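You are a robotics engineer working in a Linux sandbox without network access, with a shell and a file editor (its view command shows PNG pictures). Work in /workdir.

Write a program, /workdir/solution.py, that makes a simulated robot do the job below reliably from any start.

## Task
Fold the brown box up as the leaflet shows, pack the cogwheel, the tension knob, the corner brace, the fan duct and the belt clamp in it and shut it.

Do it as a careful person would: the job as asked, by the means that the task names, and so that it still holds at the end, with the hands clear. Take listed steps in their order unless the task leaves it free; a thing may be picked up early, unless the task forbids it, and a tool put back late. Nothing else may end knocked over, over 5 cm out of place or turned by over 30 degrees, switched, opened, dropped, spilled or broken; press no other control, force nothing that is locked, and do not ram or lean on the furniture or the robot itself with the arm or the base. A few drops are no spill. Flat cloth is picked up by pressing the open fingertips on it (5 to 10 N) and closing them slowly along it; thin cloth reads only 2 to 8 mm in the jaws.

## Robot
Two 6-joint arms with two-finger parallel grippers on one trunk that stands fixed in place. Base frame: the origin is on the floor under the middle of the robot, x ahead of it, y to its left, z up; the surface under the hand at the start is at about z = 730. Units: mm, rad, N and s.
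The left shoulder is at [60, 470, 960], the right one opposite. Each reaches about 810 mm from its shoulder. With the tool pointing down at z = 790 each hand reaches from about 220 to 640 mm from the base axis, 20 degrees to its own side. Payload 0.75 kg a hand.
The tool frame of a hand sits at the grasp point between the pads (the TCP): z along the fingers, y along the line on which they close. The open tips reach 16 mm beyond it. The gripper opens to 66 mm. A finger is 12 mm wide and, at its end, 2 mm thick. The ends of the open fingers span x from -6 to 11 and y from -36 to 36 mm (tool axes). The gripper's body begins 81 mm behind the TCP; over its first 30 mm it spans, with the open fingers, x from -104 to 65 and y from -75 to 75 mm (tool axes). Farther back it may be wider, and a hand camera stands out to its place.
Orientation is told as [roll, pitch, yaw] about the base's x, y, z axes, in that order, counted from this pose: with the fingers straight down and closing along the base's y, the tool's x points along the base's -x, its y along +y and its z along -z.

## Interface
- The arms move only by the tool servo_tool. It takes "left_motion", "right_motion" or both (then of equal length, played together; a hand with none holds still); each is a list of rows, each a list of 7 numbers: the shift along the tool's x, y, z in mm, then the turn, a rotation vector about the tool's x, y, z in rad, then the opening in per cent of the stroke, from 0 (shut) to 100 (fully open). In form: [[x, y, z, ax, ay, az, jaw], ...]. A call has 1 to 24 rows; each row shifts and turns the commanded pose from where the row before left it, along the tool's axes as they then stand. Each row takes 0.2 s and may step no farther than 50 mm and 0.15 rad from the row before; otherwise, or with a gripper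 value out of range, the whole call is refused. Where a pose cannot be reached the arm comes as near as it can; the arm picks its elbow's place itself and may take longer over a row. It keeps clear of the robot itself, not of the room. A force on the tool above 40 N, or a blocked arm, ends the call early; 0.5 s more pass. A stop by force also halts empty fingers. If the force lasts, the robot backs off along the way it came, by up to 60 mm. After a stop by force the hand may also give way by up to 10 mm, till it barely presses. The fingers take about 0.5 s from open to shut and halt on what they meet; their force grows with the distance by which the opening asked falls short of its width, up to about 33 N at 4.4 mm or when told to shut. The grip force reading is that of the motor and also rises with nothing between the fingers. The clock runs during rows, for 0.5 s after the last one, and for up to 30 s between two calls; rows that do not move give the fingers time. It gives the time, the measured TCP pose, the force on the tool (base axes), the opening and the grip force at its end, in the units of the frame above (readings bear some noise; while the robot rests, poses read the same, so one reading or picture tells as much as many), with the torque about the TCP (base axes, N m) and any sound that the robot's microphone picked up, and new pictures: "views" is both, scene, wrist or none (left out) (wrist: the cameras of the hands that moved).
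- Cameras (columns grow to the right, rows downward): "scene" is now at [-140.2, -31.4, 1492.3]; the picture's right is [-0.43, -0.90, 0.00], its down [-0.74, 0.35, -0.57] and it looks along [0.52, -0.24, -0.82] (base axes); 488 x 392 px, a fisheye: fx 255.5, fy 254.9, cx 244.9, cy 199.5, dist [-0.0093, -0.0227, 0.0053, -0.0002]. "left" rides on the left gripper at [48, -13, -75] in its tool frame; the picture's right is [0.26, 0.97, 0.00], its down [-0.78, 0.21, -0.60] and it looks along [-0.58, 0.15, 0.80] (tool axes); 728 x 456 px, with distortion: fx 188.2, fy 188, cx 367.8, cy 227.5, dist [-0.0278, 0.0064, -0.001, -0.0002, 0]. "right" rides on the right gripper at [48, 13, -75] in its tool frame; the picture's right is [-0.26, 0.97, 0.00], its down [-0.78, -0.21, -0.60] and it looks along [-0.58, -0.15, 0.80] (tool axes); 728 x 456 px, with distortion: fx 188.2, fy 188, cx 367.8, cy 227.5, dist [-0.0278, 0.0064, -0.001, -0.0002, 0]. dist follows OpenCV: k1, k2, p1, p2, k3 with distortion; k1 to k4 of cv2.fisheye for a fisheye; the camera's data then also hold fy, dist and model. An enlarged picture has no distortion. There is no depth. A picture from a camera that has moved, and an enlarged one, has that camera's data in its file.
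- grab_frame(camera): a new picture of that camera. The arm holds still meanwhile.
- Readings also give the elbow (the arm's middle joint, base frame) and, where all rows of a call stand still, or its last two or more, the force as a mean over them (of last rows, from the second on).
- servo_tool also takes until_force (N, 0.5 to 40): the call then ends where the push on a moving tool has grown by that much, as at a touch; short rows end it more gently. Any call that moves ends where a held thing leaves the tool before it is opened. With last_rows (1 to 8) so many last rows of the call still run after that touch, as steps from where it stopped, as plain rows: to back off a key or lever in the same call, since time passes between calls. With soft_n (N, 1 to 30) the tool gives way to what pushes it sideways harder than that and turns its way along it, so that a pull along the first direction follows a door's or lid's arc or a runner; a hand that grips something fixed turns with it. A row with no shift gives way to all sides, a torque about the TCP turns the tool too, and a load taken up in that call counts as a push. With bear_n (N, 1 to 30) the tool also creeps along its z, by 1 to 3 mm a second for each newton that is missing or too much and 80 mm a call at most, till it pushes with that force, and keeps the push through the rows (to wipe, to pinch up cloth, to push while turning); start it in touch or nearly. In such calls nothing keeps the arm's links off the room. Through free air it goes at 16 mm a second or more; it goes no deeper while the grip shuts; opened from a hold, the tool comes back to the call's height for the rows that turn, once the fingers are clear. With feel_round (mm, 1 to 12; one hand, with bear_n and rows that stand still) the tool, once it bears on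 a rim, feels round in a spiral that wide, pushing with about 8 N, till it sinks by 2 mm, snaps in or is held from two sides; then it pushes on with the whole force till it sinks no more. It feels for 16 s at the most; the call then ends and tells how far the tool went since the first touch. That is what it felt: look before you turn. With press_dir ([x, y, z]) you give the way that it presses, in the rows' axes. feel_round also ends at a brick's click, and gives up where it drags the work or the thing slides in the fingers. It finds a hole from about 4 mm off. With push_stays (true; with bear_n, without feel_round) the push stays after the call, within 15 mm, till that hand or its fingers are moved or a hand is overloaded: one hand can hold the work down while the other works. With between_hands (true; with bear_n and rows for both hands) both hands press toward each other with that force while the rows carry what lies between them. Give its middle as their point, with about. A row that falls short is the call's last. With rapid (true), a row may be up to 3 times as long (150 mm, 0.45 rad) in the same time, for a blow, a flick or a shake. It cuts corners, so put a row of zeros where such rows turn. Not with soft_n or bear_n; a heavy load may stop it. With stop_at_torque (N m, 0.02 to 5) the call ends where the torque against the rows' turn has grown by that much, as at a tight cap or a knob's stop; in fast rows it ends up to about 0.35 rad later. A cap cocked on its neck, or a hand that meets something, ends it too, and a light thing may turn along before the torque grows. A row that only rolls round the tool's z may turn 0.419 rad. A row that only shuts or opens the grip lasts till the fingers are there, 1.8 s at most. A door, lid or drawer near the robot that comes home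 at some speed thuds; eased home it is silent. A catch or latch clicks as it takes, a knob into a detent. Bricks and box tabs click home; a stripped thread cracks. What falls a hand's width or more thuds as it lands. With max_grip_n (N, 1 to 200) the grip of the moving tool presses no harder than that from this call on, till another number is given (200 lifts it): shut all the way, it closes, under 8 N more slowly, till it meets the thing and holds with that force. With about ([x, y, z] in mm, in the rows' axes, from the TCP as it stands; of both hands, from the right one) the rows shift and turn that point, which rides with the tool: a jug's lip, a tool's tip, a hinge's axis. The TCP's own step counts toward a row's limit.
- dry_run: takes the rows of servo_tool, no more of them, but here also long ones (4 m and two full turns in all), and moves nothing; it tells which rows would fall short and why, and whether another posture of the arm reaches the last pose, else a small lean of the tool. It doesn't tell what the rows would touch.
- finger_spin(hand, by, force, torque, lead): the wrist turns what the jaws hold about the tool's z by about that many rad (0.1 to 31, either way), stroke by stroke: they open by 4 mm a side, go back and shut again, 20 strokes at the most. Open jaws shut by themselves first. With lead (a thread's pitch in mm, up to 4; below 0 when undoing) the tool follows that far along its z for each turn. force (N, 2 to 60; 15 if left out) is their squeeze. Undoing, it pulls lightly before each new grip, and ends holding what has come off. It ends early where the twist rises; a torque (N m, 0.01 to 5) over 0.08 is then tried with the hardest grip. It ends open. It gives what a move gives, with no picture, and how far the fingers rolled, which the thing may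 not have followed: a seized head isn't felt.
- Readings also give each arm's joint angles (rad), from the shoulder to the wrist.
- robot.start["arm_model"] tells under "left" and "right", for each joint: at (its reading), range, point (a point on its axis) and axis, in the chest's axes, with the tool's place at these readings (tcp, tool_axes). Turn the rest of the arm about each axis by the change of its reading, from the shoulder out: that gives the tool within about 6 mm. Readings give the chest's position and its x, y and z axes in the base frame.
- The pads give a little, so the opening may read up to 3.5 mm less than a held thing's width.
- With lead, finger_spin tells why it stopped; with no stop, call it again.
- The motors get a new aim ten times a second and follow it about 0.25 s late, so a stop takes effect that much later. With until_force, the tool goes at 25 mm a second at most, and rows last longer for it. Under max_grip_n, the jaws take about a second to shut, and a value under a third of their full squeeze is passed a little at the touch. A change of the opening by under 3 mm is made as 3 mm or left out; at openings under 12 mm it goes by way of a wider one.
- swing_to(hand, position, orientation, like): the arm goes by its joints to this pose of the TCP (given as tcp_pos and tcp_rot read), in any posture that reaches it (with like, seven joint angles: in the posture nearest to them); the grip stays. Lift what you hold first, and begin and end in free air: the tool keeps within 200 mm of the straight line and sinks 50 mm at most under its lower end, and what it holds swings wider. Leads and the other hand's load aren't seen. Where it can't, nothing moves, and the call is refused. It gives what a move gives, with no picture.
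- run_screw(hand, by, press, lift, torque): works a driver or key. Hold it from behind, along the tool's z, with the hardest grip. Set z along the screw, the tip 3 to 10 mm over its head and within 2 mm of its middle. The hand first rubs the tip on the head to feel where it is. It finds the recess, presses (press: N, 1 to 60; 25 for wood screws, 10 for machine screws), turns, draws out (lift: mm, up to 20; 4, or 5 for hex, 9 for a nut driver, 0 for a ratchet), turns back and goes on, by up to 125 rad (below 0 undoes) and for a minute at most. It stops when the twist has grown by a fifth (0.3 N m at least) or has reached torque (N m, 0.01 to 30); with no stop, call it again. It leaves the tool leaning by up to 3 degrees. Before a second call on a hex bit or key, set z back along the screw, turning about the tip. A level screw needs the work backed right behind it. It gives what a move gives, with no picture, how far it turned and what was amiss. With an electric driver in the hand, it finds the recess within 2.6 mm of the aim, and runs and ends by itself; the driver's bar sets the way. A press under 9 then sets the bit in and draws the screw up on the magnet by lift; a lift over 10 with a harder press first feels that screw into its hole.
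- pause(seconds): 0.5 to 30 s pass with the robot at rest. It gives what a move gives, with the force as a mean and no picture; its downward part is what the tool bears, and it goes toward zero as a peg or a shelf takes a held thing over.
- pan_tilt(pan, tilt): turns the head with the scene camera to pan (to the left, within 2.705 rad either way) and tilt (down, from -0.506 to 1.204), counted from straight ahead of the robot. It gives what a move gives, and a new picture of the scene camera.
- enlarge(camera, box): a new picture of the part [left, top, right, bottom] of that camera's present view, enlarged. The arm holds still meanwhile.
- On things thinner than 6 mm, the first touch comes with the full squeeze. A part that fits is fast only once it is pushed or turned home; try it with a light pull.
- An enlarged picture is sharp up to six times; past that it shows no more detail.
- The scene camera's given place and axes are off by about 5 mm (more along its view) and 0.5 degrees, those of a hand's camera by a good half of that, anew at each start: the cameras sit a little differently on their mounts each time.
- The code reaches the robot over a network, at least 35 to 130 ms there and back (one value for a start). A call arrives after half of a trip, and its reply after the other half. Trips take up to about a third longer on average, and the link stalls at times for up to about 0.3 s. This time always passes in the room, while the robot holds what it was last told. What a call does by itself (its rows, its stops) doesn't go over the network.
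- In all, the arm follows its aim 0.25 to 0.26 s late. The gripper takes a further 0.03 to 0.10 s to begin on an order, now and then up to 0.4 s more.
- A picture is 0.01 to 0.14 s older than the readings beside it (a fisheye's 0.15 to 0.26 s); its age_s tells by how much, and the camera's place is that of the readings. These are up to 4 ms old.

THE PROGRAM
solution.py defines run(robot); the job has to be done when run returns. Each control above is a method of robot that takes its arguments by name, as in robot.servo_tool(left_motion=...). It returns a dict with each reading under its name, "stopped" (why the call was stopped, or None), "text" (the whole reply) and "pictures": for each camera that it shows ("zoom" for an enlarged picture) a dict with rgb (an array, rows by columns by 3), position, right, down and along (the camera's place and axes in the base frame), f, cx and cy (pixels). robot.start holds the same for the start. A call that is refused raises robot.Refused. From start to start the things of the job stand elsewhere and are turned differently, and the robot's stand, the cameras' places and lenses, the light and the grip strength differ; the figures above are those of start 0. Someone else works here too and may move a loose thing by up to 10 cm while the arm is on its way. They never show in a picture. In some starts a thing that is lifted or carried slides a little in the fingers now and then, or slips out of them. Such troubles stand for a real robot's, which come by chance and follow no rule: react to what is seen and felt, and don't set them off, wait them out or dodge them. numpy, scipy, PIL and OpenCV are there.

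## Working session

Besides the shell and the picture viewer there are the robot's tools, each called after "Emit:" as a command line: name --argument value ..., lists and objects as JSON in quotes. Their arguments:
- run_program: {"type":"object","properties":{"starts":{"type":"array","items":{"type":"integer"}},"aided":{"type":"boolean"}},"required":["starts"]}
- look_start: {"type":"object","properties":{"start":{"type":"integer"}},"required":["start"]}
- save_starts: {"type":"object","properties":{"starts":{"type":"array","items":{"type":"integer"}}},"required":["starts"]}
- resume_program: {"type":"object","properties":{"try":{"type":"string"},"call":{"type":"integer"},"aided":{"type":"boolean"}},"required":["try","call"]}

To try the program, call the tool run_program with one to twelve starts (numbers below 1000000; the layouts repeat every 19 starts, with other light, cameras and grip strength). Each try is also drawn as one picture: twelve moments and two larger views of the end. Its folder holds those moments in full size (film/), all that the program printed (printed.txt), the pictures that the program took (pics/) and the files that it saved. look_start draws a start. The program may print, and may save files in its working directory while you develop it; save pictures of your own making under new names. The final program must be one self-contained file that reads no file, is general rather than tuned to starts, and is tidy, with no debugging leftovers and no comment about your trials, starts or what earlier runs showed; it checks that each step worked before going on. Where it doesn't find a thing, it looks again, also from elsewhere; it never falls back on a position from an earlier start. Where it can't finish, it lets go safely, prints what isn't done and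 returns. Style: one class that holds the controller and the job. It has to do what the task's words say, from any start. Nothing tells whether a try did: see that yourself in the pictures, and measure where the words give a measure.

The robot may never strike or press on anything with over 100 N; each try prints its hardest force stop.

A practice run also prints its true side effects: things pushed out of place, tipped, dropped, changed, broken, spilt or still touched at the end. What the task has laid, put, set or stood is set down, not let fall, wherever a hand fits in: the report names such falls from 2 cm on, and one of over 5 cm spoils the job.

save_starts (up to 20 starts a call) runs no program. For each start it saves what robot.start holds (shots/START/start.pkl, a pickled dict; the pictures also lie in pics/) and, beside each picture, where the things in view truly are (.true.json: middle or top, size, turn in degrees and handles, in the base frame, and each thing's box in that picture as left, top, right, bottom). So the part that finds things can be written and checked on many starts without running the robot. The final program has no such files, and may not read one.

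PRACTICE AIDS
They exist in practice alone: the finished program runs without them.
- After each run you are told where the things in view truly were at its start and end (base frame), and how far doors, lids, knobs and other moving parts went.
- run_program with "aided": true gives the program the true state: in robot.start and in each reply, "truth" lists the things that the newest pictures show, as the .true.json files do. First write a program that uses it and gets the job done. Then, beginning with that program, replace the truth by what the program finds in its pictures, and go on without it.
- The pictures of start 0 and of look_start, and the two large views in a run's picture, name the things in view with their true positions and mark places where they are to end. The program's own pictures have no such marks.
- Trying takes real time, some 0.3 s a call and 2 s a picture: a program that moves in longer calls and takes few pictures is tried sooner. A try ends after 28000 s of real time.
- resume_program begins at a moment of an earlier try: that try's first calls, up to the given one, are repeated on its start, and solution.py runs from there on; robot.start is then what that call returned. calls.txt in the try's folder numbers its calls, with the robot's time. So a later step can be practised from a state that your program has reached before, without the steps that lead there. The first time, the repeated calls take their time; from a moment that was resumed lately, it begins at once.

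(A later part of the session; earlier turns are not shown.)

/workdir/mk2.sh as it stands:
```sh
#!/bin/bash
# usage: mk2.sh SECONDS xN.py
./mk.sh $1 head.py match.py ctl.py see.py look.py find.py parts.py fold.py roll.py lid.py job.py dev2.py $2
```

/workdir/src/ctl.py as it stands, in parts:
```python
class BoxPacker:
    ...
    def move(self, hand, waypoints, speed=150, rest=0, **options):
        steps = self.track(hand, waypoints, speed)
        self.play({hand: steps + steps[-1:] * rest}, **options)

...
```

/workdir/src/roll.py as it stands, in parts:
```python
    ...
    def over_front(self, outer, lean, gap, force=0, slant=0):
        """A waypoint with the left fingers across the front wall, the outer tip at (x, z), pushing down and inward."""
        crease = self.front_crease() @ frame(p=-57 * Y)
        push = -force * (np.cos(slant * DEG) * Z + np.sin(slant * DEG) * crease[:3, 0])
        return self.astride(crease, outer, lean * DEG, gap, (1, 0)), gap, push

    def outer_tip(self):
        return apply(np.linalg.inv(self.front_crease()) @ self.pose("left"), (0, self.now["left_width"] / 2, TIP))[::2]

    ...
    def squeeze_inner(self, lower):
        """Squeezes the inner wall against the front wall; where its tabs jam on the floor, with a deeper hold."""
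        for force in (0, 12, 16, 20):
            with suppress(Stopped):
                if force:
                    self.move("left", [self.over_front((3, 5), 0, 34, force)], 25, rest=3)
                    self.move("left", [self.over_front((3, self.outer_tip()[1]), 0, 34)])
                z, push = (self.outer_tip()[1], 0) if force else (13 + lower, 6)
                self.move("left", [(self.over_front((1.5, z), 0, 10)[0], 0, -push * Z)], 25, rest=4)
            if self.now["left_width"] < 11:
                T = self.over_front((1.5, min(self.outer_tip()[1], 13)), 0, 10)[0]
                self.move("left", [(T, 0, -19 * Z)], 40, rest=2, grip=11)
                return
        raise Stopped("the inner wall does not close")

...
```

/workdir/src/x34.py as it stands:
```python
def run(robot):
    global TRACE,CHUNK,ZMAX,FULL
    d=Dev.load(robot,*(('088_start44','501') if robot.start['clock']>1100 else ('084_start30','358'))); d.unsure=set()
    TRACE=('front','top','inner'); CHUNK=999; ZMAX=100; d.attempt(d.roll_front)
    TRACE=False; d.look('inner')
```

```bash
cd /workdir; cat src/find.py src/parts.py; cat lg lgs
```

```text
    @staticmethod
    def guesses(name, step):
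        """The crease angles that the named panel may have, about `step` degrees apart."""
        if name == "inner":
            return [front_angles(a * DEG, b * DEG, top) for a in range(0, 91, step) for b in range(0, 181, 3 * step)
                    for top in (None, 0.3 * b * DEG)[:1 + (b > 40)] if b < (181 if a > 75 else min(30 + 3 * a, 125))]
        if name == "lid":
            return [{"back": a * DEG, "lid": b * DEG} for a in range(0, 91, step) for b in range(0, 96, step) if b < 50 + a]
        if "side" in name:                                           # bending a side over may bend its ears back
            return [{name: a * DEG, "front ear" + name[-1]: b * DEG, "back ear" + name[-1]: b * DEG}
                    for a in range(0, 106, step) for b in (0, -13, -26, -39) if a > 70 or b == 0]
        return [{name: a * DEG} for a in range(-45 * ("ear" in name), 121, step)] if name != "base" else [{}]

    def extent(self, name, margin=0):
        """The corners of the space that the box may take up while the named panel is folded."""
        corners = prism(across((135 + margin, -315 - margin), (135 + margin, 180 + margin)), 50)
        return apply(self.box, corners + prism(across((85, -210), (85, -20)), 200) * (name in ("back", "lid") or self.angles["back"] > 20 * DEG))

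    def locate(self, view, name, reach, most):
        """How well a view agrees with the box, its rough pose and its folds, if it has moved and turned so far at most."""
        sight, cells = top_view(view, self.extent(name), reach, 2.0), reach // 2
        ground = cv2.copyMakeBorder(np.dstack([sight[4], -0.5 * sight[3]]), *[cells] * 4, cv2.BORDER_CONSTANT)

        def slid(yaw, angles):
            box = about(apply(self.box, -50 * Y), Z * yaw) @ self.box
            painted = paint_box(sight, box, angles)
            match = cv2.matchTemplate(ground, np.dstack([painted, painted ** 2]), cv2.TM_CCORR)
            shift = (np.array(np.unravel_index(match.argmax(), match.shape)) - cells) * sight[2]
            return match.max(), frame(p=(*shift, 0)) @ box, angles

        guesses = [{**self.angles, **guess} for guess in [{}] + self.guesses(name, 15 if name not in ("inner", "lid") else 30)]
        fits = [slid(yaw * DEG, angles) for yaw in np.arange(-most, most + 1, 2.5) for angles in guesses]
        fits.sort(key=lambda fit: -fit[0])
        _, box, angles = max((self.polish([sight], box, angles, self.guesses(name, 90)[0], (3, 1.5)) for _, box, angles in fits[:3]),
                             key=lambda fit: fit[0])
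        return agreement(sight, box, angles, 0.5), box, angles

    def refine(self, views, name):
        """Works out the box's place and the named panel's fold from all views; tells whether they agree on it."""
        rough, fine = ([top_view(view, self.extent(name), 20, step) for view in views] for step in (2.0, 1.0))
        guesses = [{**self.angles, **guess} for guess in [{}] + self.guesses(name, 3 if name not in ("inner", "lid") else 5)]
        guesses.sort(key=lambda angles: -likeness(rough, self.box, angles))
        named = list(self.guesses(name, 90)[0])
        _, box, angles = max((self.polish(fine, self.box, angles, named, (2, 1)) for angles in guesses[:3]), key=lambda fit: fit[0])
        raised_up = [k for k, (parent, *_) in PANELS.items() if parent and max(angles[k], angles[parent]) > 30 * DEG]
        _, box, angles = self.polish(fine, box, angles, {*named, *raised_up}, (2, 1, 0.5))
        self.agreements = [agreement(sight, box, angles) for sight in fine]
        if min(self.agreements) < 0.4:
            return False
        self.box, self.angles = box, angles
        return True

    @staticmethod
    def polish(sights, box, angles, creases, steps):
        """Shifts and turns the box and bends its creases by small steps (mm) for as long as the likeness grows."""
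        best = likeness(sights, box, angles)
        for step, _ in product(steps, range(2)):
            moves = [(frame(p=X * k), {}) for k in (step, -step)] + [(frame(p=Y * k), {}) for k in (step, -step)]
            moves += [(about(-50 * Y, Z * k / 200), {}) for k in (step, -step)]
            moves += [(np.eye(4), {name: k / (150 if name in ("back", "lid") else 40)}) for name in sorted(creases) for k in (step, -step)]
            for shift, bend in moves:
                for _ in range(6):
                    tried = box @ shift, {k: max(a + bend.get(k, 0), -("ear" in k)) for k, a in angles.items()}
                    score = likeness(sights, *tried)
                    if score < best + 1:
                        break
                    best, (box, angles) = score, tried
        return best, box, angles

    # ---- the parts

    def find_part(self, name, view, grid, colours):
        """The pose and the grips of a part in a view, or None; one that has toppled is taken as a block."""
        eye, number = view[1][:3, 3], list(PARTS).index(name)
        others = cKDTree(self.others[self.others[:, 2] == number, :2])
        outlines = [o for o in blobs(colours == number, grid, 300) if others.query((o.min(0) + o.max(0)) / 2)[0] > 10]
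        fits = [fit_part(np.array(PARTS[name][1]), outline, view) for outline in outlines]
        if fits and min(f[0] for f in fits) < 2.6:
            return min(fits, key=lambda f: f[0])[1], PARTS[name][2]
        for outline in outlines if len(self.others) else []:
            centre, size, yaw = cv2.minAreaRect(np.float32(eye[:2] + (outline - eye[:2]) * (1 - 9 / (eye[2] - TABLE))))
            if 28 < max(size) < 75:
                return on_table(*centre, yaw * DEG), [(0, 0, a, w) for a, w in zip((0, 90), size) if w < max(min(size) + 8, 45)]
        return None

    def survey(self):
        """Finds the parts that aren't packed yet, and all else that lies on the table."""
        grid, self.parts = table_grid((130, -420), (780, 460), 1.0, 0), {}
        for k, view in enumerate(self.views_of([vec(x, y, TABLE) for x in (190, 700) for y in (-280, 380)])):
            colours = colour_map(view, grid, sheen=0.25 * (k > 0))
            if k == 0:
                things = cv2.morphologyEx(np.uint8(colours != 5), cv2.MORPH_OPEN, np.ones((7, 7)))[::4, ::4] > 0
                self.clutter = np.c_[grid[::4, ::4][things][:, :2], colours[::4, ::4][things]]
            found = {name: self.find_part(name, view, grid, colours) for name in PARTS if name not in {**self.parts, **self.stowed}}
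            self.parts.update({name: part for name, part in found.items() if part})
            if all(found.values()):
                break
        if not len(self.others) and len(self.parts) == len(PARTS):
            apart = cKDTree([pose[:2, 3] for pose, _ in self.parts.values()]).query(self.clutter[:, :2])[0] > 45
            self.others = self.clutter[apart]

    def outline(self, box):
        """Points along the edges of all panels, with the box standing at that pose."""
        frames, points = panel_frames(self.angles), []
        for name, (_, _, _, corners) in PANELS.items():
            corners = apply(box @ frames[name], [(x, y, 0) for x, y in corners])
            points += list(np.linspace(corners, np.roll(corners, 1, axis=0), 12))
        return np.concatenate(points)

    def room(self, name):
        """Tells for points on the table how far the nearest thing other than this part is."""
        own = ((self.clutter[:, 2] == list(PARTS).index(name))
               & (np.linalg.norm(self.clutter[:, :2] - self.parts[name][0][:2, 3], axis=1) < 50))
        walls = self.outline(self.box)
        tree = cKDTree(np.r_[self.clutter[~own, :2], walls[walls[:, 2] > TABLE + 8, :2]])
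        return lambda points: tree.query(np.asarray(points)[..., :2])[0]

    def plan_carry(self, name, spots, headings, lean):
        """The best hand, grip, width and end pose for taking a part to one of the spots [(point, cost), ...].

        The closing line ends along one of the headings; the hand leans by the same angle at both ends."""
        (part, grips), room, picks = self.parts[name], self.room(name), []
        for hand, (x, y, heading, width), flip, tilt in product(HANDS, grips, (1, -1), range(-lean, lean + 1, 10)):
            closing = turn(Z * heading * DEG) @ X
            fingers = [vec(x, y, 0) + closing * k * (width / 2 + d) for k in (1, -1) for d in (6, 13)]
            grip = tool_pose(vec(x, y, 5), -Z, closing, (flip, tilt * DEG))
            cost = (self.strain_of(hand, [part @ grip, raised(part @ grip, 80)], floor=30) + abs(tilt) * DEG
                    + 0.1 * max(12 - room(apply(part, fingers)).min(), 0) + 0.02 * (width - grips[0][3]))
            picks += [(cost, hand, grip, width, heading * DEG)] * int(cost < 8)
        picks.sort(key=lambda pick: pick[0])
        best, plan = 8, None
        for hand in HANDS:
            for cost, _, grip, width, heading in [pick for pick in picks if pick[1] == hand][:12]:
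                for (point, price), end in product(sorted(spots, key=lambda spot: spot[1]), headings):
                    if cost + price < best:
                        T = frame(turn(Z * (end - heading)), point) @ grip
                        total = cost + price + self.strain_of(hand, [T, raised(T, 80)], floor=30)
                        if total < best:
                            best, plan = total, (hand, grip, width, T)
        return plan

    def carry(self, name, hand, grip, width, end):
        """Takes a close look at a part, picks it up and sets it down with the tool at `end`."""
        part, grips = self.parts[name]
        gap = min(width + 16, STROKE)
        self.travel(hand, raised(part @ grip, 80), STROKE)
        view = self.view(hand, apply(part, prism(across((50, -50), (50, 50)), 18)))
        grid = table_grid(part[:2, 3] - 70, part[:2, 3] + 70, 0.5, 0)
        seen = self.find_part(name, view, grid, colour_map(view, grid, sheen=0.5))
        if not seen or np.linalg.norm(seen[0][:2, 3] - part[:2, 3]) > 25:
            raise Stopped(f"the {name} has moved")
        wanted = (part @ grip)[:3, 1]
        x, y, heading, width = max(seen[1], key=lambda g: abs(seen[0][:3, :3] @ turn(Z * g[2] * DEG)[:, 0] @ wanted))
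        closing = seen[0][:3, :3] @ turn(Z * heading * DEG)[:, 0]
        twist = np.arcsin(np.cross(wanted, closing * np.sign(closing @ wanted))[2])
        T = about(apply(part @ grip, Z * TIP), Z * twist) @ part @ grip
        T[:2, 3] += (apply(seen[0], (x, y, 0)) - apply(T, Z * TIP))[:2]
        self.move(hand, [(raised(T, 40), gap)], 100)
        self.move(hand, [(T, gap)], 50, rest=1)
        self.move(hand, [(T, 0)], rest=6, grip=PART_GRIP)
        if self.now[hand + "_width"] < min(width - 12, 12):
            raise Stopped(f"the {name} is not in the fingers")
        self.move(hand, [(raised(T, 80), 0)], 100, grip=PART_GRIP)
        try:
            self.travel(hand, raised(end, 80), 0, grip=PART_GRIP)
        except (Stopped, self.robot.Refused):
            if self.now[hand + "_width"] < min(width - 12, 12):
                raise
            self.travel(hand, raised(T, 80), 0, grip=PART_GRIP)          # the way is barred: the part goes back
            end = T
        self.move(hand, [(raised(end, 15), 0)], 100, grip=PART_GRIP)
        self.move(hand, [(end, 0)], 40, rest=1, grip=PART_GRIP)
        gap = min(self.now[hand + "_width"] + 10, STROKE)
        self.move(hand, [(end, gap), (end, gap), (raised(end, 80), gap)], 100)

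    def set_aside(self, name, zone):
        """Takes a part to a free spot outside the zone, within easy reach of an arm."""
        points = table_grid((260, -200), (620, 300), 20, 0).reshape(-1, 3)
        room = self.room(name)(points)
        reach = np.min([np.linalg.norm((points - shoulder(h))[:, :2], axis=1) for h in HANDS], axis=0)
        costs = (0.03 * np.maximum(75 - room, 0) + 0.01 * np.maximum(reach - 540, 0)
                 + 0.004 * np.clip(160 - points[:, 1], 0, 150) + 0.002 * np.maximum(points[:, 1] - 200, 0))
        spots = [(p, c) for p, c, r in zip(points, costs, room) if r > 42 and depth_in(zone, p) < -55]
        plan = self.plan_carry(name, spots, np.arange(12) * 30 * DEG, 50)
        if not plan:
            raise Unfinished(f"the {name} is out of reach")
        self.attempt(self.carry, name, *plan)

    def zone(self, goal):
        """The ground that the box covers on its way to `goal`, with room for a finger before its front."""
        points = np.r_[self.outline(self.box), self.outline(goal)]
        if self.angles["front"] < 30 * DEG and self.angles["front ear+"] > 45 * DEG:
            points = np.r_[points, apply(goal, [(0, 225, 0)])]
        return cv2.convexHull(np.float32(points[:, :2]))

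    def clear_way(self, goal):
        """Sets aside the parts that lie in the box's way; tells whether there were any."""
        zone = self.zone(goal)
        for tries in range(14):
            self.survey()
            in_way = [name for name, (pose, _) in self.parts.items()
                      if depth_in(zone, pose[:3, 3]) > -40 and not self.inside(pose[:3, 3])]
            if not in_way:
                return tries > 0
            self.set_aside(max(in_way, key=lambda name: self.parts[name][0][1, 3]), zone)
        raise Unfinished("the parts could not be cleared from the box's way")

    def inside(self, point):
        """Whether a point lies between the walls of the folded box."""
        x, y, _ = apply(np.linalg.inv(self.box), point)
        return self.angles["front"] > 80 * DEG and abs(x) < 80 and abs(y) < 75

    def look_inside(self):
        """Looks into the box from above and notes where the parts in it lie."""
        hand = self.overlook(self.box[:3, 3] - 78 * self.box[:3, 1], -self.box[:3, 1], (-10,), 300)
        view = self.view(hand, apply(self.box, prism(across((90, -85), (90, 85)), 48)))
        grid = table_grid(self.box[:2, 3] - 130, self.box[:2, 3] + 130, 1.0, 15)
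        colours = colour_map(view, grid, sheen=0.5)
        self.stowed = {}
        for number, name in enumerate(PARTS):
            for outline in blobs(colours == number, grid, 200):
                centre = vec(*cv2.minAreaRect(np.float32(outline))[0], TABLE)
                if self.inside(centre):
                    self.stowed[name] = centre

    def pack(self):
        for _ in range(16):
            self.bring_to(PACKING_SPOT, "base")
            self.look_inside()
            if len(self.stowed) < len(PARTS):
                self.survey()
                self.stowed.update({name: pose[:3, 3] for name, (pose, _) in self.parts.items() if self.inside(pose[:3, 3])})
            missing = [name for name in PARTS if name not in self.stowed]
            if not missing:
                return
            loose = [name for name in missing if name in self.parts]
            if not loose:
                continue
            name = min(loose, key=lambda name: self.parts[name][0][1, 3])
            places = [apply(self.box, (x, y, CARD + 0.5)) for x, y in PLACES_IN_BOX]
            spots = [(p, 0.02 * k + 0.1 * sum(max(46 - np.linalg.norm((p - q)[:2]), 0) for q in self.stowed.values()))
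                     for k, p in enumerate(places)]
            yaw = rotvec(self.box[:3, :3])[2]
            plan = self.plan_carry(name, spots, (yaw + np.pi / 2, yaw - np.pi / 2), 20)
            if plan:
                self.attempt(self.carry, name, *plan)
            else:
                self.set_aside(name, self.zone(self.box))
        raise Unfinished(f"not in the box: {', '.join(missing)}")
#!/usr/bin/env python3
# usage: lg RUN [from_step [to_step]] : compact log
import sys,glob,re,os
for d in sorted(glob.glob(f'/workdir/runs/{sys.argv[1]}*')):
    a=int(sys.argv[2]) if len(sys.argv)>2 else 0; b=int(sys.argv[3]) if len(sys.argv)>3 else 99
    f=d+'/log.txt' if os.path.exists(d+'/log.txt') else d+'/printed.txt'; k=a; out=''
    for l in open(f):
        l=l.rstrip(); m=re.match(r'== (\d+)',l)
        if m: k=int(m[1])
        if a<=k<=b:
            l=re.sub(r'^\d+ t\d+ [a-z ]+[+-]? ','',l) ; l=re.sub(r'(servo_tool )?stopped in row \d+ | \(the readings.*|the force on the tool passed its limit at| stopped in row.*from','',l)
            out+=('\n' if m or l.startswith('     ') else ' ')+l.strip()
    print('#####',os.path.basename(d),out)
#!/bin/bash
# very compact log
./lg "$@" | grep -v "^[a-z ]*:  (.*tilt" | python3 -c "
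import sys,re
t=sys.stdin.read()
t=re.sub(r' tilt \d+ w \d+ from [^\]]*\]\n[a-z ]+: +(\(\S+\)|none)( block)? \(array\([^)]*\), *\S+ \S+\)',lambda m:' '+('NONE' if m[1]=='none' else '')+(m[2] or ''),t)
t=re.sub(r'\(\d+,-?\d+,-?\d+\.\d\) \[','[',t); t=re.sub(r'> \d+ ','>',t); t=re.sub(r' \(call \d+\)','',t); t=t.replace(' []','').replace('  ',' ')
t=re.sub(r'(STOP \w+) [^\[>]*(\[\(.*?in )?',r'\1 ',t); t=re.sub(r'== (\d+) [a-z\x27 ]+',r'\1: ',t)
t=re.sub(r'>lever \S+','>L',t); t=re.sub(r'>stand_up \S+','>U',t); t=re.sub(r'>turn_ear \S+ ear','>E',t); t=t.replace('>shift','>s').replace('>carry ','>c ').replace(' hand):','):')
print(t)
"
```

```bash
cd /workdir; cp -r src old/src_ctx14; python3 - <<'E'
import re
p='src/roll.py'; t=open(p).read()
t=t.replace('''                    self.move("left", [self.over_front((3, 5), 0, 34, force)], 25, rest=3)
                    self.move("left", [self.over_front((3, self.outer_tip()[1]), 0, 34)])
                z, push = (self.outer_tip()[1], 0) if force else (13 + lower, 6)
''','''                    self.move("left", [self.over_front((3, 5), 0, 34, force)], 25, rest=3)
                z, push = (self.outer_tip()[1], 4) if force else (13 + lower, 6)
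''')
open(p,'w').write(t)
E
./mk2.sh 3000 x34.py
```

```text
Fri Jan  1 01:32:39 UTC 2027
```

Emit:
resume_program --try "084_start30" --call 358 --aided true

```text
start 30: the program ran to its end; ended at 969 s after 36 calls; force stops 0; side effects: none; picture: runs/092_start30/film.png
truly, at the start (base frame, mm): brown box middle [351.0, -156.0, 731.0], turned 172.0 degrees; cogwheel middle [500.0, 231.0, 738.0], turned -151.0 degrees; brown box inside top [351.0, -157.0, 733.0], turned 172.0 degrees; tension knob middle [248.0, 56.0, 738.0], turned -107.0 degrees; corner brace middle [581.0, 122.0, 739.0], turned 138.0 degrees; fan duct middle [370.0, 88.0, 738.0], turned 46.0 degrees; belt clamp middle [500.0, 161.0, 738.0], turned -88.0 degrees; brown box right front ear middle [257.0, -35.0, 731.0], turned to -0.0 degrees (shut 90.0, open 0.0); brown box front wall middle [365.0, -52.0, 731.0], turned to -0.0 degrees (shut 90.0, open 0.0); brown box right side middle [243.0, -141.0, 731.0], turned to -0.0 degrees (shut 90.0, open 0.0); brown box wall top middle [368.0, -27.0, 731.0], turned to -0.0 degrees (shut 90.0, open 0.0); brown box inner wall middle [372.0, -1.0, 731.0], turned to -0.0 degrees (shut 90.0, open 0.0); brown box right back ear middle [229.0, -244.0, 731.0], turned to 0.0 degrees (shut 90.0, open 0.0); brown box left front ear middle [473.0, -64.0, 731.0], turned to -0.0 degrees (shut 90.0, open 0.0); brown box back wall middle [337.0, -259.0, 731.0], turned to -0.0 degrees (shut 90.0, open 0.0); brown box left side middle [459.0, -170.0, 731.0], turned to 0.0 degrees (shut 90.0, open 0.0)
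truly, at the end (base frame, mm): brown box middle [335.0, -30.0, 731.0], turned 178.0 degrees; cogwheel middle [500.0, 231.0, 738.0], turned -151.0 degrees; brown box inside top [335.0, -31.0, 733.0], turned 178.0 degrees; tension knob middle [322.0, 263.0, 738.0], turned 153.0 degrees; corner brace middle [581.0, 122.0, 739.0], turned 138.0 degrees; fan duct middle [401.0, 205.0, 738.0], turned 150.0 degrees; belt clamp middle [500.0, 161.0, 738.0], turned -88.0 degrees; brown box wall top middle [338.0, 49.0, 777.0], turned to 78.2 degrees (shut 90.0, open 0.0); brown box inner wall middle [338.0, 45.0, 756.0], turned to 100.7 degrees (shut 90.0, open 0.0); brown box front wall middle [338.0, 52.0, 754.0], turned to 89.5 degrees (shut 90.0, open 0.0); brown box left front ear middle [396.0, 46.0, 755.0], turned to 89.6 degrees (shut 90.0, open 0.0); brown box right front ear middle [280.0, 51.0, 754.0], turned to 89.6 degrees (shut 90.0, open 0.0); brown box left side middle [422.0, -33.0, 754.0], turned to 89.0 degrees (shut 90.0, open 0.0); brown box right side middle [248.0, -26.0, 754.0], turned to 89.7 degrees (shut 90.0, open 0.0); brown box left back ear middle [393.0, -109.0, 754.0], turned to 92.2 degrees (shut 90.0, open 0.0); brown box back wall middle [331.0, -134.0, 732.0], turned to 0.0 degrees (shut 90.0, open 0.0)
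truly, parts that move: brown box right front ear turns from 90 (shut) to 0 (open) degrees: -0 at the start, -27.9 to 143.9 on the way, 89.6 at the end; brown box front wall turns from 90 (shut) to 0 (open) degrees: -0 at the start, -0.1 to 91.6 on the way, 89.5 at the end; brown box right side turns from 90 (shut) to 0 (open) degrees: -0 at the start, -0 to 148.2 on the way, 89.7 at the end; brown box wall top turns from 90 (shut) to 0 (open) degrees: -0 at the start, -0 to 98 on the way, 78.2 at the end; brown box inner wall turns from 90 (shut) to 0 (open) degrees: -0 at the start, -0.2 to 109.2 on the way, 100.7 at the end; brown box right back ear turns from 90 (shut) to 0 (open) degrees: 0 at the start, -28.3 to 149.3 on the way, 88.3 at the end; brown box left front ear turns from 90 (shut) to 0 (open) degrees: -0 at the start, -12.1 to 153.3 on the way, 89.6 at the end; brown box back wall turns from 90 (shut) to 0 (open) degrees: -0 at the start, -1.4 to 0.3 on the way, 0 at the end
```

```bash
cd /workdir; ./lg 092; ls runs | tail -3
```

```text
##### 092_start30  > 358 roll_front
361r -41,27 w40 F-5,5 (329,-9,0.0) 53,58,25
362r -42,27 w2 F5,9 (330,-8,0.0) 53,58,25
364l 127,43|103,56 w27 F6,4  53,58,25
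365l 90,44|51,55 w41 F10,3 (330,-8,-1.0) 79,70,27
366l 94,36|54,45 w41 F8,5  74,79,35
367l 94,36|55,45 w41 F7,5  74,80,35
368l 94,36|54,45 w41 F10,4  74,80,35
369l 91,33|48,41 w44 F11,4  80,80,35
370l 90,30|47,37 w44 F10,6  81,80,40
371l 89,27|46,33 w44 F9,7 (330,-9,-1.0) 82,78,48
372l 90,25|46,31 w44 F-3,6  83,78,48
373l 87,24|46,30 w42 F-8,3 (330,-8,-1.0) 83,78,50
374l 90,16|51,20 w39 F6,3  87,85,60
375l 90,13|56,15 w34 F8,5  88,97,56
376l 82,13|61,14 w21 F8,5 (329,-8,-1.0) 89,95,65
377l 85,4|53,4 w33 F16,14  88,96,58
378l 81,3|73,3 w8 F-7,2  90,71,109
379l 81,4|72,4 w9 F3,21  90,72,108
381l 82,4|72,4 w9 F5,19  90,72,108
382l 84,6|72,3 w12 F12,21  91,72,108
383l 88,9|72,4 w16 F15,22  91,72,108
384l 91,10|73,4 w19 F17,22 (329,-9,-1.0) 91,72,108
385l 104,18|71,4 w36 F18,6 (331,-12,-1.0) 90,78,101 (332,-34,-2.4) [87,93,87]true[90,78,101]
090_start44
091_start44
092_start30
```

Emit:
resume_program --try "088_start44" --call 501 --aided true

```text
start 44: the program ran to its end; ended at 1289 s after 27 calls; force stops 0; side effects: none; picture: runs/093_start44/film.png
truly, at the start (base frame, mm): brown box middle [434.0, -216.0, 731.0], turned 144.0 degrees; cogwheel middle [492.0, 30.0, 738.0], turned 18.0 degrees; brown box inside top [433.0, -217.0, 733.0], turned 144.0 degrees; tension knob middle [423.0, 24.0, 738.0], turned 28.0 degrees; corner brace middle [307.0, 68.0, 739.0], turned 67.0 degrees; fan duct middle [555.0, 14.0, 738.0], turned 97.0 degrees; belt clamp middle [587.0, 120.0, 738.0], turned 140.0 degrees; brown box right side middle [345.0, -152.0, 731.0], turned to -0.0 degrees (shut 90.0, open 0.0); brown box right back ear middle [285.0, -236.0, 731.0], turned to 0.0 degrees (shut 90.0, open 0.0); hand knob middle [315.0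, 260.0, 739.0], turned -90.0 degrees; top bearing middle [375.0, 260.0, 735.0], turned -90.0 degrees; brown box right front ear middle [408.0, -66.0, 731.0], turned to -0.0 degrees (shut 90.0, open 0.0); brown box back wall middle [373.0, -301.0, 731.0], turned to -0.0 degrees (shut 90.0, open 0.0); bed spacer middle [440.0, 275.0, 738.0], turned -90.0 degrees; brown box front wall middle [495.0, -131.0, 731.0], turned to -0.0 degrees (shut 90.0, open 0.0); brown box right lid wing middle [232.0, -325.0, 731.0], turned to 0.0 degrees (shut 90.0, open 0.0)
truly, at the end (base frame, mm): brown box middle [326.0, -12.0, 731.0], turned -179.0 degrees; cogwheel middle [520.0, 202.0, 738.0], turned -4.0 degrees; brown box inside top [327.0, -13.0, 733.0], turned -179.0 degrees; tension knob middle [420.0, 221.0, 738.0], turned 118.0 degrees; corner brace middle [321.0, 179.0, 739.0], turned -61.0 degrees; fan duct middle [555.0, 14.0, 738.0], turned 97.0 degrees; belt clamp middle [587.0, 120.0, 738.0], turned 140.0 degrees; brown box wall top middle [325.0, 67.0, 777.0], turned to 80.7 degrees (shut 90.0, open 0.0); brown box inner wall middle [325.0, 63.0, 755.0], turned to 98.3 degrees (shut 90.0, open 0.0); brown box front wall middle [325.0, 70.0, 754.0], turned to 89.4 degrees (shut 90.0, open 0.0); brown box right front ear middle [267.0, 66.0, 755.0], turned to 89.6 degrees (shut 90.0, open 0.0); brown box left side middle [413.0, -11.0, 754.0], turned to 90.2 degrees (shut 90.0, open 0.0); brown box right side middle [240.0, -13.0, 754.0], turned to 88.8 degrees (shut 90.0, open 0.0); brown box left back ear middle [389.0, -89.0, 754.0], turned to 90.4 degrees (shut 90.0, open 0.0); brown box back wall middle [328.0, -116.0, 732.0], turned to 0.0 degrees (shut 90.0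, open 0.0); hand knob middle [315.0, 260.0, 739.0], turned -90.0 degrees
truly, parts that move: brown box right side turns from 90 (shut) to 0 (open) degrees: -0 at the start, -0 to 88.8 on the way, 88.8 at the end; brown box right back ear turns from 90 (shut) to 0 (open) degrees: 0 at the start, 0 to 91 on the way, 91 at the end; brown box right front ear turns from 90 (shut) to 0 (open) degrees: -0 at the start, -0 to 89.7 on the way, 89.6 at the end; brown box back wall turns from 90 (shut) to 0 (open) degrees: -0 at the start, -0 to -0 on the way, 0 at the end; brown box front wall turns from 90 (shut) to 0 (open) degrees: -0 at the start, -0 to 90.2 on the way, 89.4 at the end; brown box right lid wing turns from 90 (shut) to 0 (open) degrees: 0 at the start, 0 to 0 on the way, 0 at the end; brown box inner wall turns from 90 (shut) to 0 (open) degrees: 25.6 at the start, 25.6 to 109.4 on the way, 98.3 at the end; brown box wall top turns from 90 (shut) to 0 (open) degrees: 54.4 at the start, 54.4 to 95.1 on the way, 80.7 at the end
```

```bash
cd /workdir; ./lg 093 | cut -c1-200
```

```text
##### 093_start44  > 501 roll_front
504r -43,25 w40 F-6,6 (326,-10,1.0) 53,54,26
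505r -43,25 w2 F6,10 (325,-9,1.0) 52,54,26
507l 130,42|107,54 w27 F6,4  52,54,26
508l 92,43|53,54 w41 F11,3 (324,-9,1.0) 79,68,29
509l 97,37|54,47 w44 F7,5  78,72,37
510l 95,32|53,40 w44 F10,6  80,80,39
511l 93,30|50,37 w44 F10,6 (324,-10,1.0) 80,77,45
512l 91,23|47,29 w44 F10,6  83,76,53
513l 87,19|49,23 w38 F9,5 (324,-9,1.0) 86,81,57
514l 89,13|56,15 w34 F10,4  88,95,56
515l 82,15|74,15 w8 F10,10 (324,-10,1.0) 90,71,109 :: 516 ['heard: click, click']
516l 83,13|74,13 w9 F-3,16  90,80,100
518l 92,4|71,4 w21 F-3,0 (324,-9,1.0) 89,81,98
519l 91,72|25,72 w66 F0,-6 (324,-12,1.0) 89,81,98 (325,-11,0.4) [90,90,86]true[89,81,98]
```

```bash
cd /workdir; grep -h "^     X" runs/089_start*/log.txt | cut -c1-420 | head -24; ./lgs 088 7 9 | cut -c1-330
```

```text
     X wing+ 0  | -9,7.2;47,1.5 w57/57 F8 g0 a0 | -19,8.1;37,2.3 w57/57 F-6 g0 a0 | -18,3.8;38,0.9 w57/57 F16 g0 a0 | -20,3.5;38,0.4 w57/57 F18 g2 a0 | -16,3.5;37,0.8 w53/45 F18 g11 a-0 | -17,3.2;36,6.3 w53/39 F20 g13 a9 | -18,4.5;15,22.6 w37/39 F17 g0 a9 | -14,6.9;16,24.7 w35/36 F3 g0 a9 | -27,65.1;9,85.7 w41/41 F-6 g0 a9
     X flap 0  | -13,5.9;43,0.5 w56/56 F10 g0 a0 | -19,6.6;36,1.1 w56/56 F-2 g0 a0 | -20,3.5;36,0.7 w56/56 F12 g0 a0 | -20,3.5;36,0.7 w56/56 F21 g0 a0 | -20,3.1;35,0.4 w55/44 F23 g11 a0 | -19,3.2;35,7.1 w54/38 F22 g12 a11 | -19,4.5;23,29.4 w49/38 F30 g11 a50
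     X wing- 0  | -16,6.3;40,0.7 w57/57 F14 g0 a0 | -19,6.4;38,0.9 w57/57 F7 g0 a-0 | -19,3.8;37,0.8 w56/57 F10 g0 a-0 | -20,3.9;36,0.7 w56/57 F19 g0 a-0 | -17,3.2;36,0.5 w53/45 F23 g11 a0 | -17,3.7;35,7.1 w52/38 F17 g12 a10 | -16,3.9;14,21.1 w35/38 F30 g0 a0 | -15,6.2;14,23.0 w34/34 F-1 g0 a0 | -36,64.6;-2,84.6 w40/40 F-6 g0 a0
     X wing- 0  | -17,6.9;39,1.1 w57/57 F18 g1 a0 | -22,6.5;35,1.1 w58/57 F15 g3 a0 | -22,3.3;35,0.5 w57/57 F20 g3 a0 | -23,3.5;35,0.6 w57/57 F21 g3 a0 | -22,3.4;34,0.5 w57/45 F25 g11 a0 | -19,3.8;33,7.6 w52/38 F15 g12 a10 | -15,4.2;18,22.8 w37/38 F18 g0 a0 | -15,6.6;16,24.6 w36/37 F-0 g0 a0 | -38,65.4;-2,86.4 w42/42 F-6 g0 a0
     X wing- 1  | -18,6.7;39,1.1 w57/57 F12 g1 a0 | -18,7.3;38,1.5 w57/57 F3 g0 a-0 | -19,4.1;37,0.9 w56/57 F11 g0 a-0 | -18,3.5;38,0.5 w56/57 F20 g0 a-0 | -16,3.4;37,0.6 w53/45 F26 g17 a0 | -13,3.4;37,7.1 w50/38 F25 g15 a10 | -14,4.3;19,23.6 w38/38 F6 g0 a0 | -29,60.4;10,82.4 w44/44 F-7 g0 a0
     X wing- 1  | -14,6.9;42,1.1 w56/57 F7 g0 a0 | -19,8.6;37,2.8 w56/57 F4 g0 a0 | -16,3.4;40,0.5 w56/57 F10 g0 a0 | -17,3.4;39,0.5 w56/57 F24 g0 a0 | -14,2.9;38,0.2 w52/45 F30 g13 a0 | -12,3.3;37,6.7 w49/38 F25 g14 a10 | -11,3.9;40,18.8 w52/38 F12 g0 a8 | -15,62.8;41,79.5 w58/58 F-7 g0 a8
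     X wing+ 0  | -17,7.5;39,1.4 w56/57 F10 g0 a0 | -23,7.5;33,1.5 w57/57 F-5 g0 a0 | -23,4.1;34,1.2 w57/57 F16 g0 a0 | -24,4.2;33,1.2 w57/57 F21 g0 a0 | -15,3.5;34,1.0 w49/45 F17 g12 a-0 | -15,3.7;34,6.7 w49/38 F21 g11 a9 | -16,4.5;15,22.2 w36/38 F13 g0 a14 | -13,6.2;16,23.5 w34/36 F0 g0 a14 | -32,66.0;3,86.5 w41/40 F-6 g0 a14
     X flap 0  | -11,7.2;44,1.7 w56/56 F13 g0 a0 | -16,7.2;39,1.7 w56/56 F-3 g0 a0 | -16,4.0;40,0.8 w56/56 F18 g0 a-0 | -16,3.8;40,0.8 w56/56 F16 g0 a-0 | -9,3.6;39,1.0 w48/44 F18 g12 a0 | -9,3.9;39,7.2 w48/38 F19 g11 a10 | -5,4.7;28,23.9 w38/38 F20 g0 a12 | -5,6.9;27,26.0 w37/38 F-1 g0 a12
     X wing- 0  | -10,5.5;47,0.1 w57/57 F16 g1 a0 | -17,6.6;40,0.7 w57/57 F4 g0 a0 | -17,3.6;39,0.4 w56/57 F9 g0 a0 | -17,3.6;39,0.4 w56/57 F19 g0 a0 | -16,3.5;39,0.5 w55/45 F23 g12 a0 | -16,3.4;38,6.8 w54/38 F20 g10 a10 | -16,3.8;16,21.5 w37/38 F29 g0 a0 | -14,6.1;17,23.9 w36/36 F-0 g0 a0 | -30,64.6;6,85.4 w41/42 F-7 g0 a0
     X wing- 0  | -11,6.0;46,0.5 w57/57 F15 g1 a0 | -17,7.0;40,1.1 w57/57 F2 g0 a0 | -16,3.5;41,0.4 w57/57 F8 g0 a0 | -16,3.5;41,0.3 w57/57 F22 g0 a0 | -17,3.5;38,0.3 w55/45 F25 g12 a0 | -16,3.6;38,7.2 w55/38 F23 g13 a11 | -16,4.2;15,21.9 w36/38 F29 g0 a0 | -14,7.1;16,24.9 w35/36 F1 g0 a0 | -32,65.4;4,86.3 w41/41 F-7 g0 a0
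     X wing- 1  | -12,6.1;44,0.4 w57/57 F18 g1 a0 | -19,6.4;38,0.8 w58/57 F12 g3 a0 | -18,3.4;39,0.3 w57/57 F14 g2 a0 | -19,3.4;39,0.3 w57/57 F27 g2 a0 | -18,2.8;39,-0.2 w57/45 F29 g14 a0 | -18,3.3;38,7.2 w56/38 F27 g15 a11 | -19,4.2;40,21.2 w62/38 F4 g0 a9 | -28,64.8;35,82.4 w66/66 F-7 g0 a9
     X wing+ 0  | -14,5.1;42,-0.7 w56/57 F9 g0 a0 | -20,4.9;37,-0.6 w57/57 F-4 g1 a0 | -20,2.3;37,-0.3 w56/57 F17 g0 a0 | -20,2.2;36,-0.5 w56/57 F21 g0 a0 | -19,2.1;36,-0.4 w56/45 F22 g11 a0 | -20,2.3;35,6.4 w55/38 F22 g12 a11 | -16,3.2;15,21.4 w36/38 F18 g0 a20 | -13,4.8;16,22.4 w34/35 F2 g0 a20 | -30,62.3;4,83.2 w40/40 F-6 g0 a20
     X flap 0  | -12,4.4;43,-1.3 w56/56 F9 g0 a0 | -14,3.8;43,-1.6 w58/56 F16 g4 a0 | -17,1.1;40,-2.0 w57/56 F20 g2 a0 | -17,1.1;40,-2.0 w57/56 F22 g2 a0 | -16,1.1;39,-1.9 w55/44 F21 g13 a0 | -16,1.6;38,5.5 w54/38 F22 g12 a11 | -8,3.0;29,24.7 w43/38 F22 g9 a43 | -5,5.1;30,26.2 w41/41 F0 g0 a21 | -23,63.5;17,87.6 w47/47 F-6 g0 a21
     X wing- 0  | -12,4.6;44,-1.1 w57/57 F14 g0 a0 | -16,3.3;44,-1.6 w60/57 F27 g8 a0 | -19,1.3;39,-1.7 w58/57 F26 g2 a0 | -19,1.5;39,-1.4 w58/57 F22 g2 a0 | -18,1.5;37,-1.4 w55/45 F20 g13 a0 | -18,2.0;37,5.5 w54/39 F18 g11 a10 | -13,2.2;28,26.0 w48/39 F26 g10 a47 | -11,3.5;20,21.3 w36/36 F-3 g0 a18 | -30,61.8;6,82.3 w41/42 F-6 g0 a18
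##### 088_start33 
7: >s [2] >L [14]true[19] >L [35] >U [94]
8: >s [2] >L !! 616 (right): 40 N STOP lever [outside(9, 0.6), outside(0, 0.3)], 25, rest [0] >L !! 632 (right): 44 N STOP lever [6]true[12] >L !! 648 (right): 40 N STOP lever [17]true[22] >L !! 664 (right): 44 N STOP lever >s [30] >U [91]
9: [4]true[0] >L [22] >L >s [33] >U [74]
##### 088_start34 
7: >s [1] >L [5]true[0] >L [5]true[0] >L >s [3] err(1,-3,-0.4) >L [4]true[0] err(1,-3,-0.1) >L >s [4]true[0] err(0,-3,-0.9) >L [4]true[0] err(1,-3,-0.4) >L >s [4]true[0] >L [8]true[4] err(2,-3,0.3) >L >s [24]true[20] err(2,-3,0.1) >L [28] err(1,-3,-0.1) >U >s [89]
8: >s [0] >L [3] >L [4]true[0] >L >s [2] >L [0] >L [2] >L >s [3] >L !! 846 (right): 52 N STOP lever [17] >L !! 862 (right): 52 N STOP lever >s [26] >L >s [45] >U [93]
9: [0] err(-0,-3,0.6) q [89,58] >L [17]true[23] err(-1,-3,0.7) >L >s [40]true[45] >U [64]true[70]
##### 088_start35 
7: >s [2] >L [20] >L >s [27]true[31] >U [93]
8: >s [2] >L [3] >L [4] >L >s [5] >L [19]true[24] >L >s [24]true[28] err(-2,-3,0.7) >L >s [38] err(-1,-3,0.1) >U [89]
9: [0] >L [17]true[21] >L >s [32] >U [68] err(-1,-3,0.6)
##### 088_start36 
7: >s [2] >L [17] >L [28] >U [93]
8: >s [0] >L !! 585 (right): 40 N STOP lever [outside(9, 0.6), outside(0, 0.3)], 25, rest [4]true[0] >L !! 601 (right): 55 N STOP lever [8]true[12] >L !! 617 (right): 49 N STOP lever [25]true[29] >L >s [47] >U [87]
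9: [0] >L [19] >L [34]true[38] >U >s [67]
##### 088_start37 
7: >s [5]true[0] >L [24] >L >s [37] >U [93]
8: >s [2] >L [20] >L !! 503 (right): 40 N STOP lever >s [30] >U [93]
9: [4] >L [25] >L >s [38] >U [74]
##### 088_start38 
7: >s [2] >L [12]true[17] >L >s [27] >U [90]
8: >s [3] >L !! 530 (right): 51 N STOP lever [9]true[14] >L !! 546 (right): 50 N STOP lever [19]true[23] >L !! 562 (right): 40 N STOP lever >s [29] >U [93]
9: [2] >L [18]true[22] >L [36] >U >s [67]
##### 088_start40 
7: >s [2] q [93,57] >L [4]true[0] >L >s [2] >L [12]true[17] >L >s [35] >U [90] q [93,59]
8: >s [2] >L [3] >L [4]true[0] >L >s [2] >L [4] >L >s [21] >L [34] >U [87]
9: [0] >L [0] >L [0] >L >s [0] >L [0] >L [0] >L >s [0] >L [0] >L [6]true[12] >L >s [26]true[30] >L [37]true[41] >U >s [73]
##### 088_start43 
7: >s [2] err(-0,-1,1.3) >L [12]true[19] >L [32] >U >s [88]
8: >s [2] >L !! 503 (right): 44 N STOP lever [14]true[18] >L !! 519 (right): 45 N STOP lever [23] >L >s [48] >U [88]
9: [0] >L [18] >L >s [34] >U [74]
##### 088_start44 
##### 088_start45 
7: >s [3] >L [13] >L >s [30] >U [94]
8: >s [3] >L [0] >L [18]true[22] >L >s [34] >U [91]
9: [0] >L [20] >L >s [36] >U [74]
##### 088_start67 
7: >s [1] >L [15]true[21] >L >s [34] >U [84] q [101,58] >U [93] q [98,59]
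8: >s [4]true[0] >L !! 571 (right): 53 N STOP lever [11]true[15] >L [35] >U [93]
9: [2] >L [22] >L >s [39] >U [73]
```

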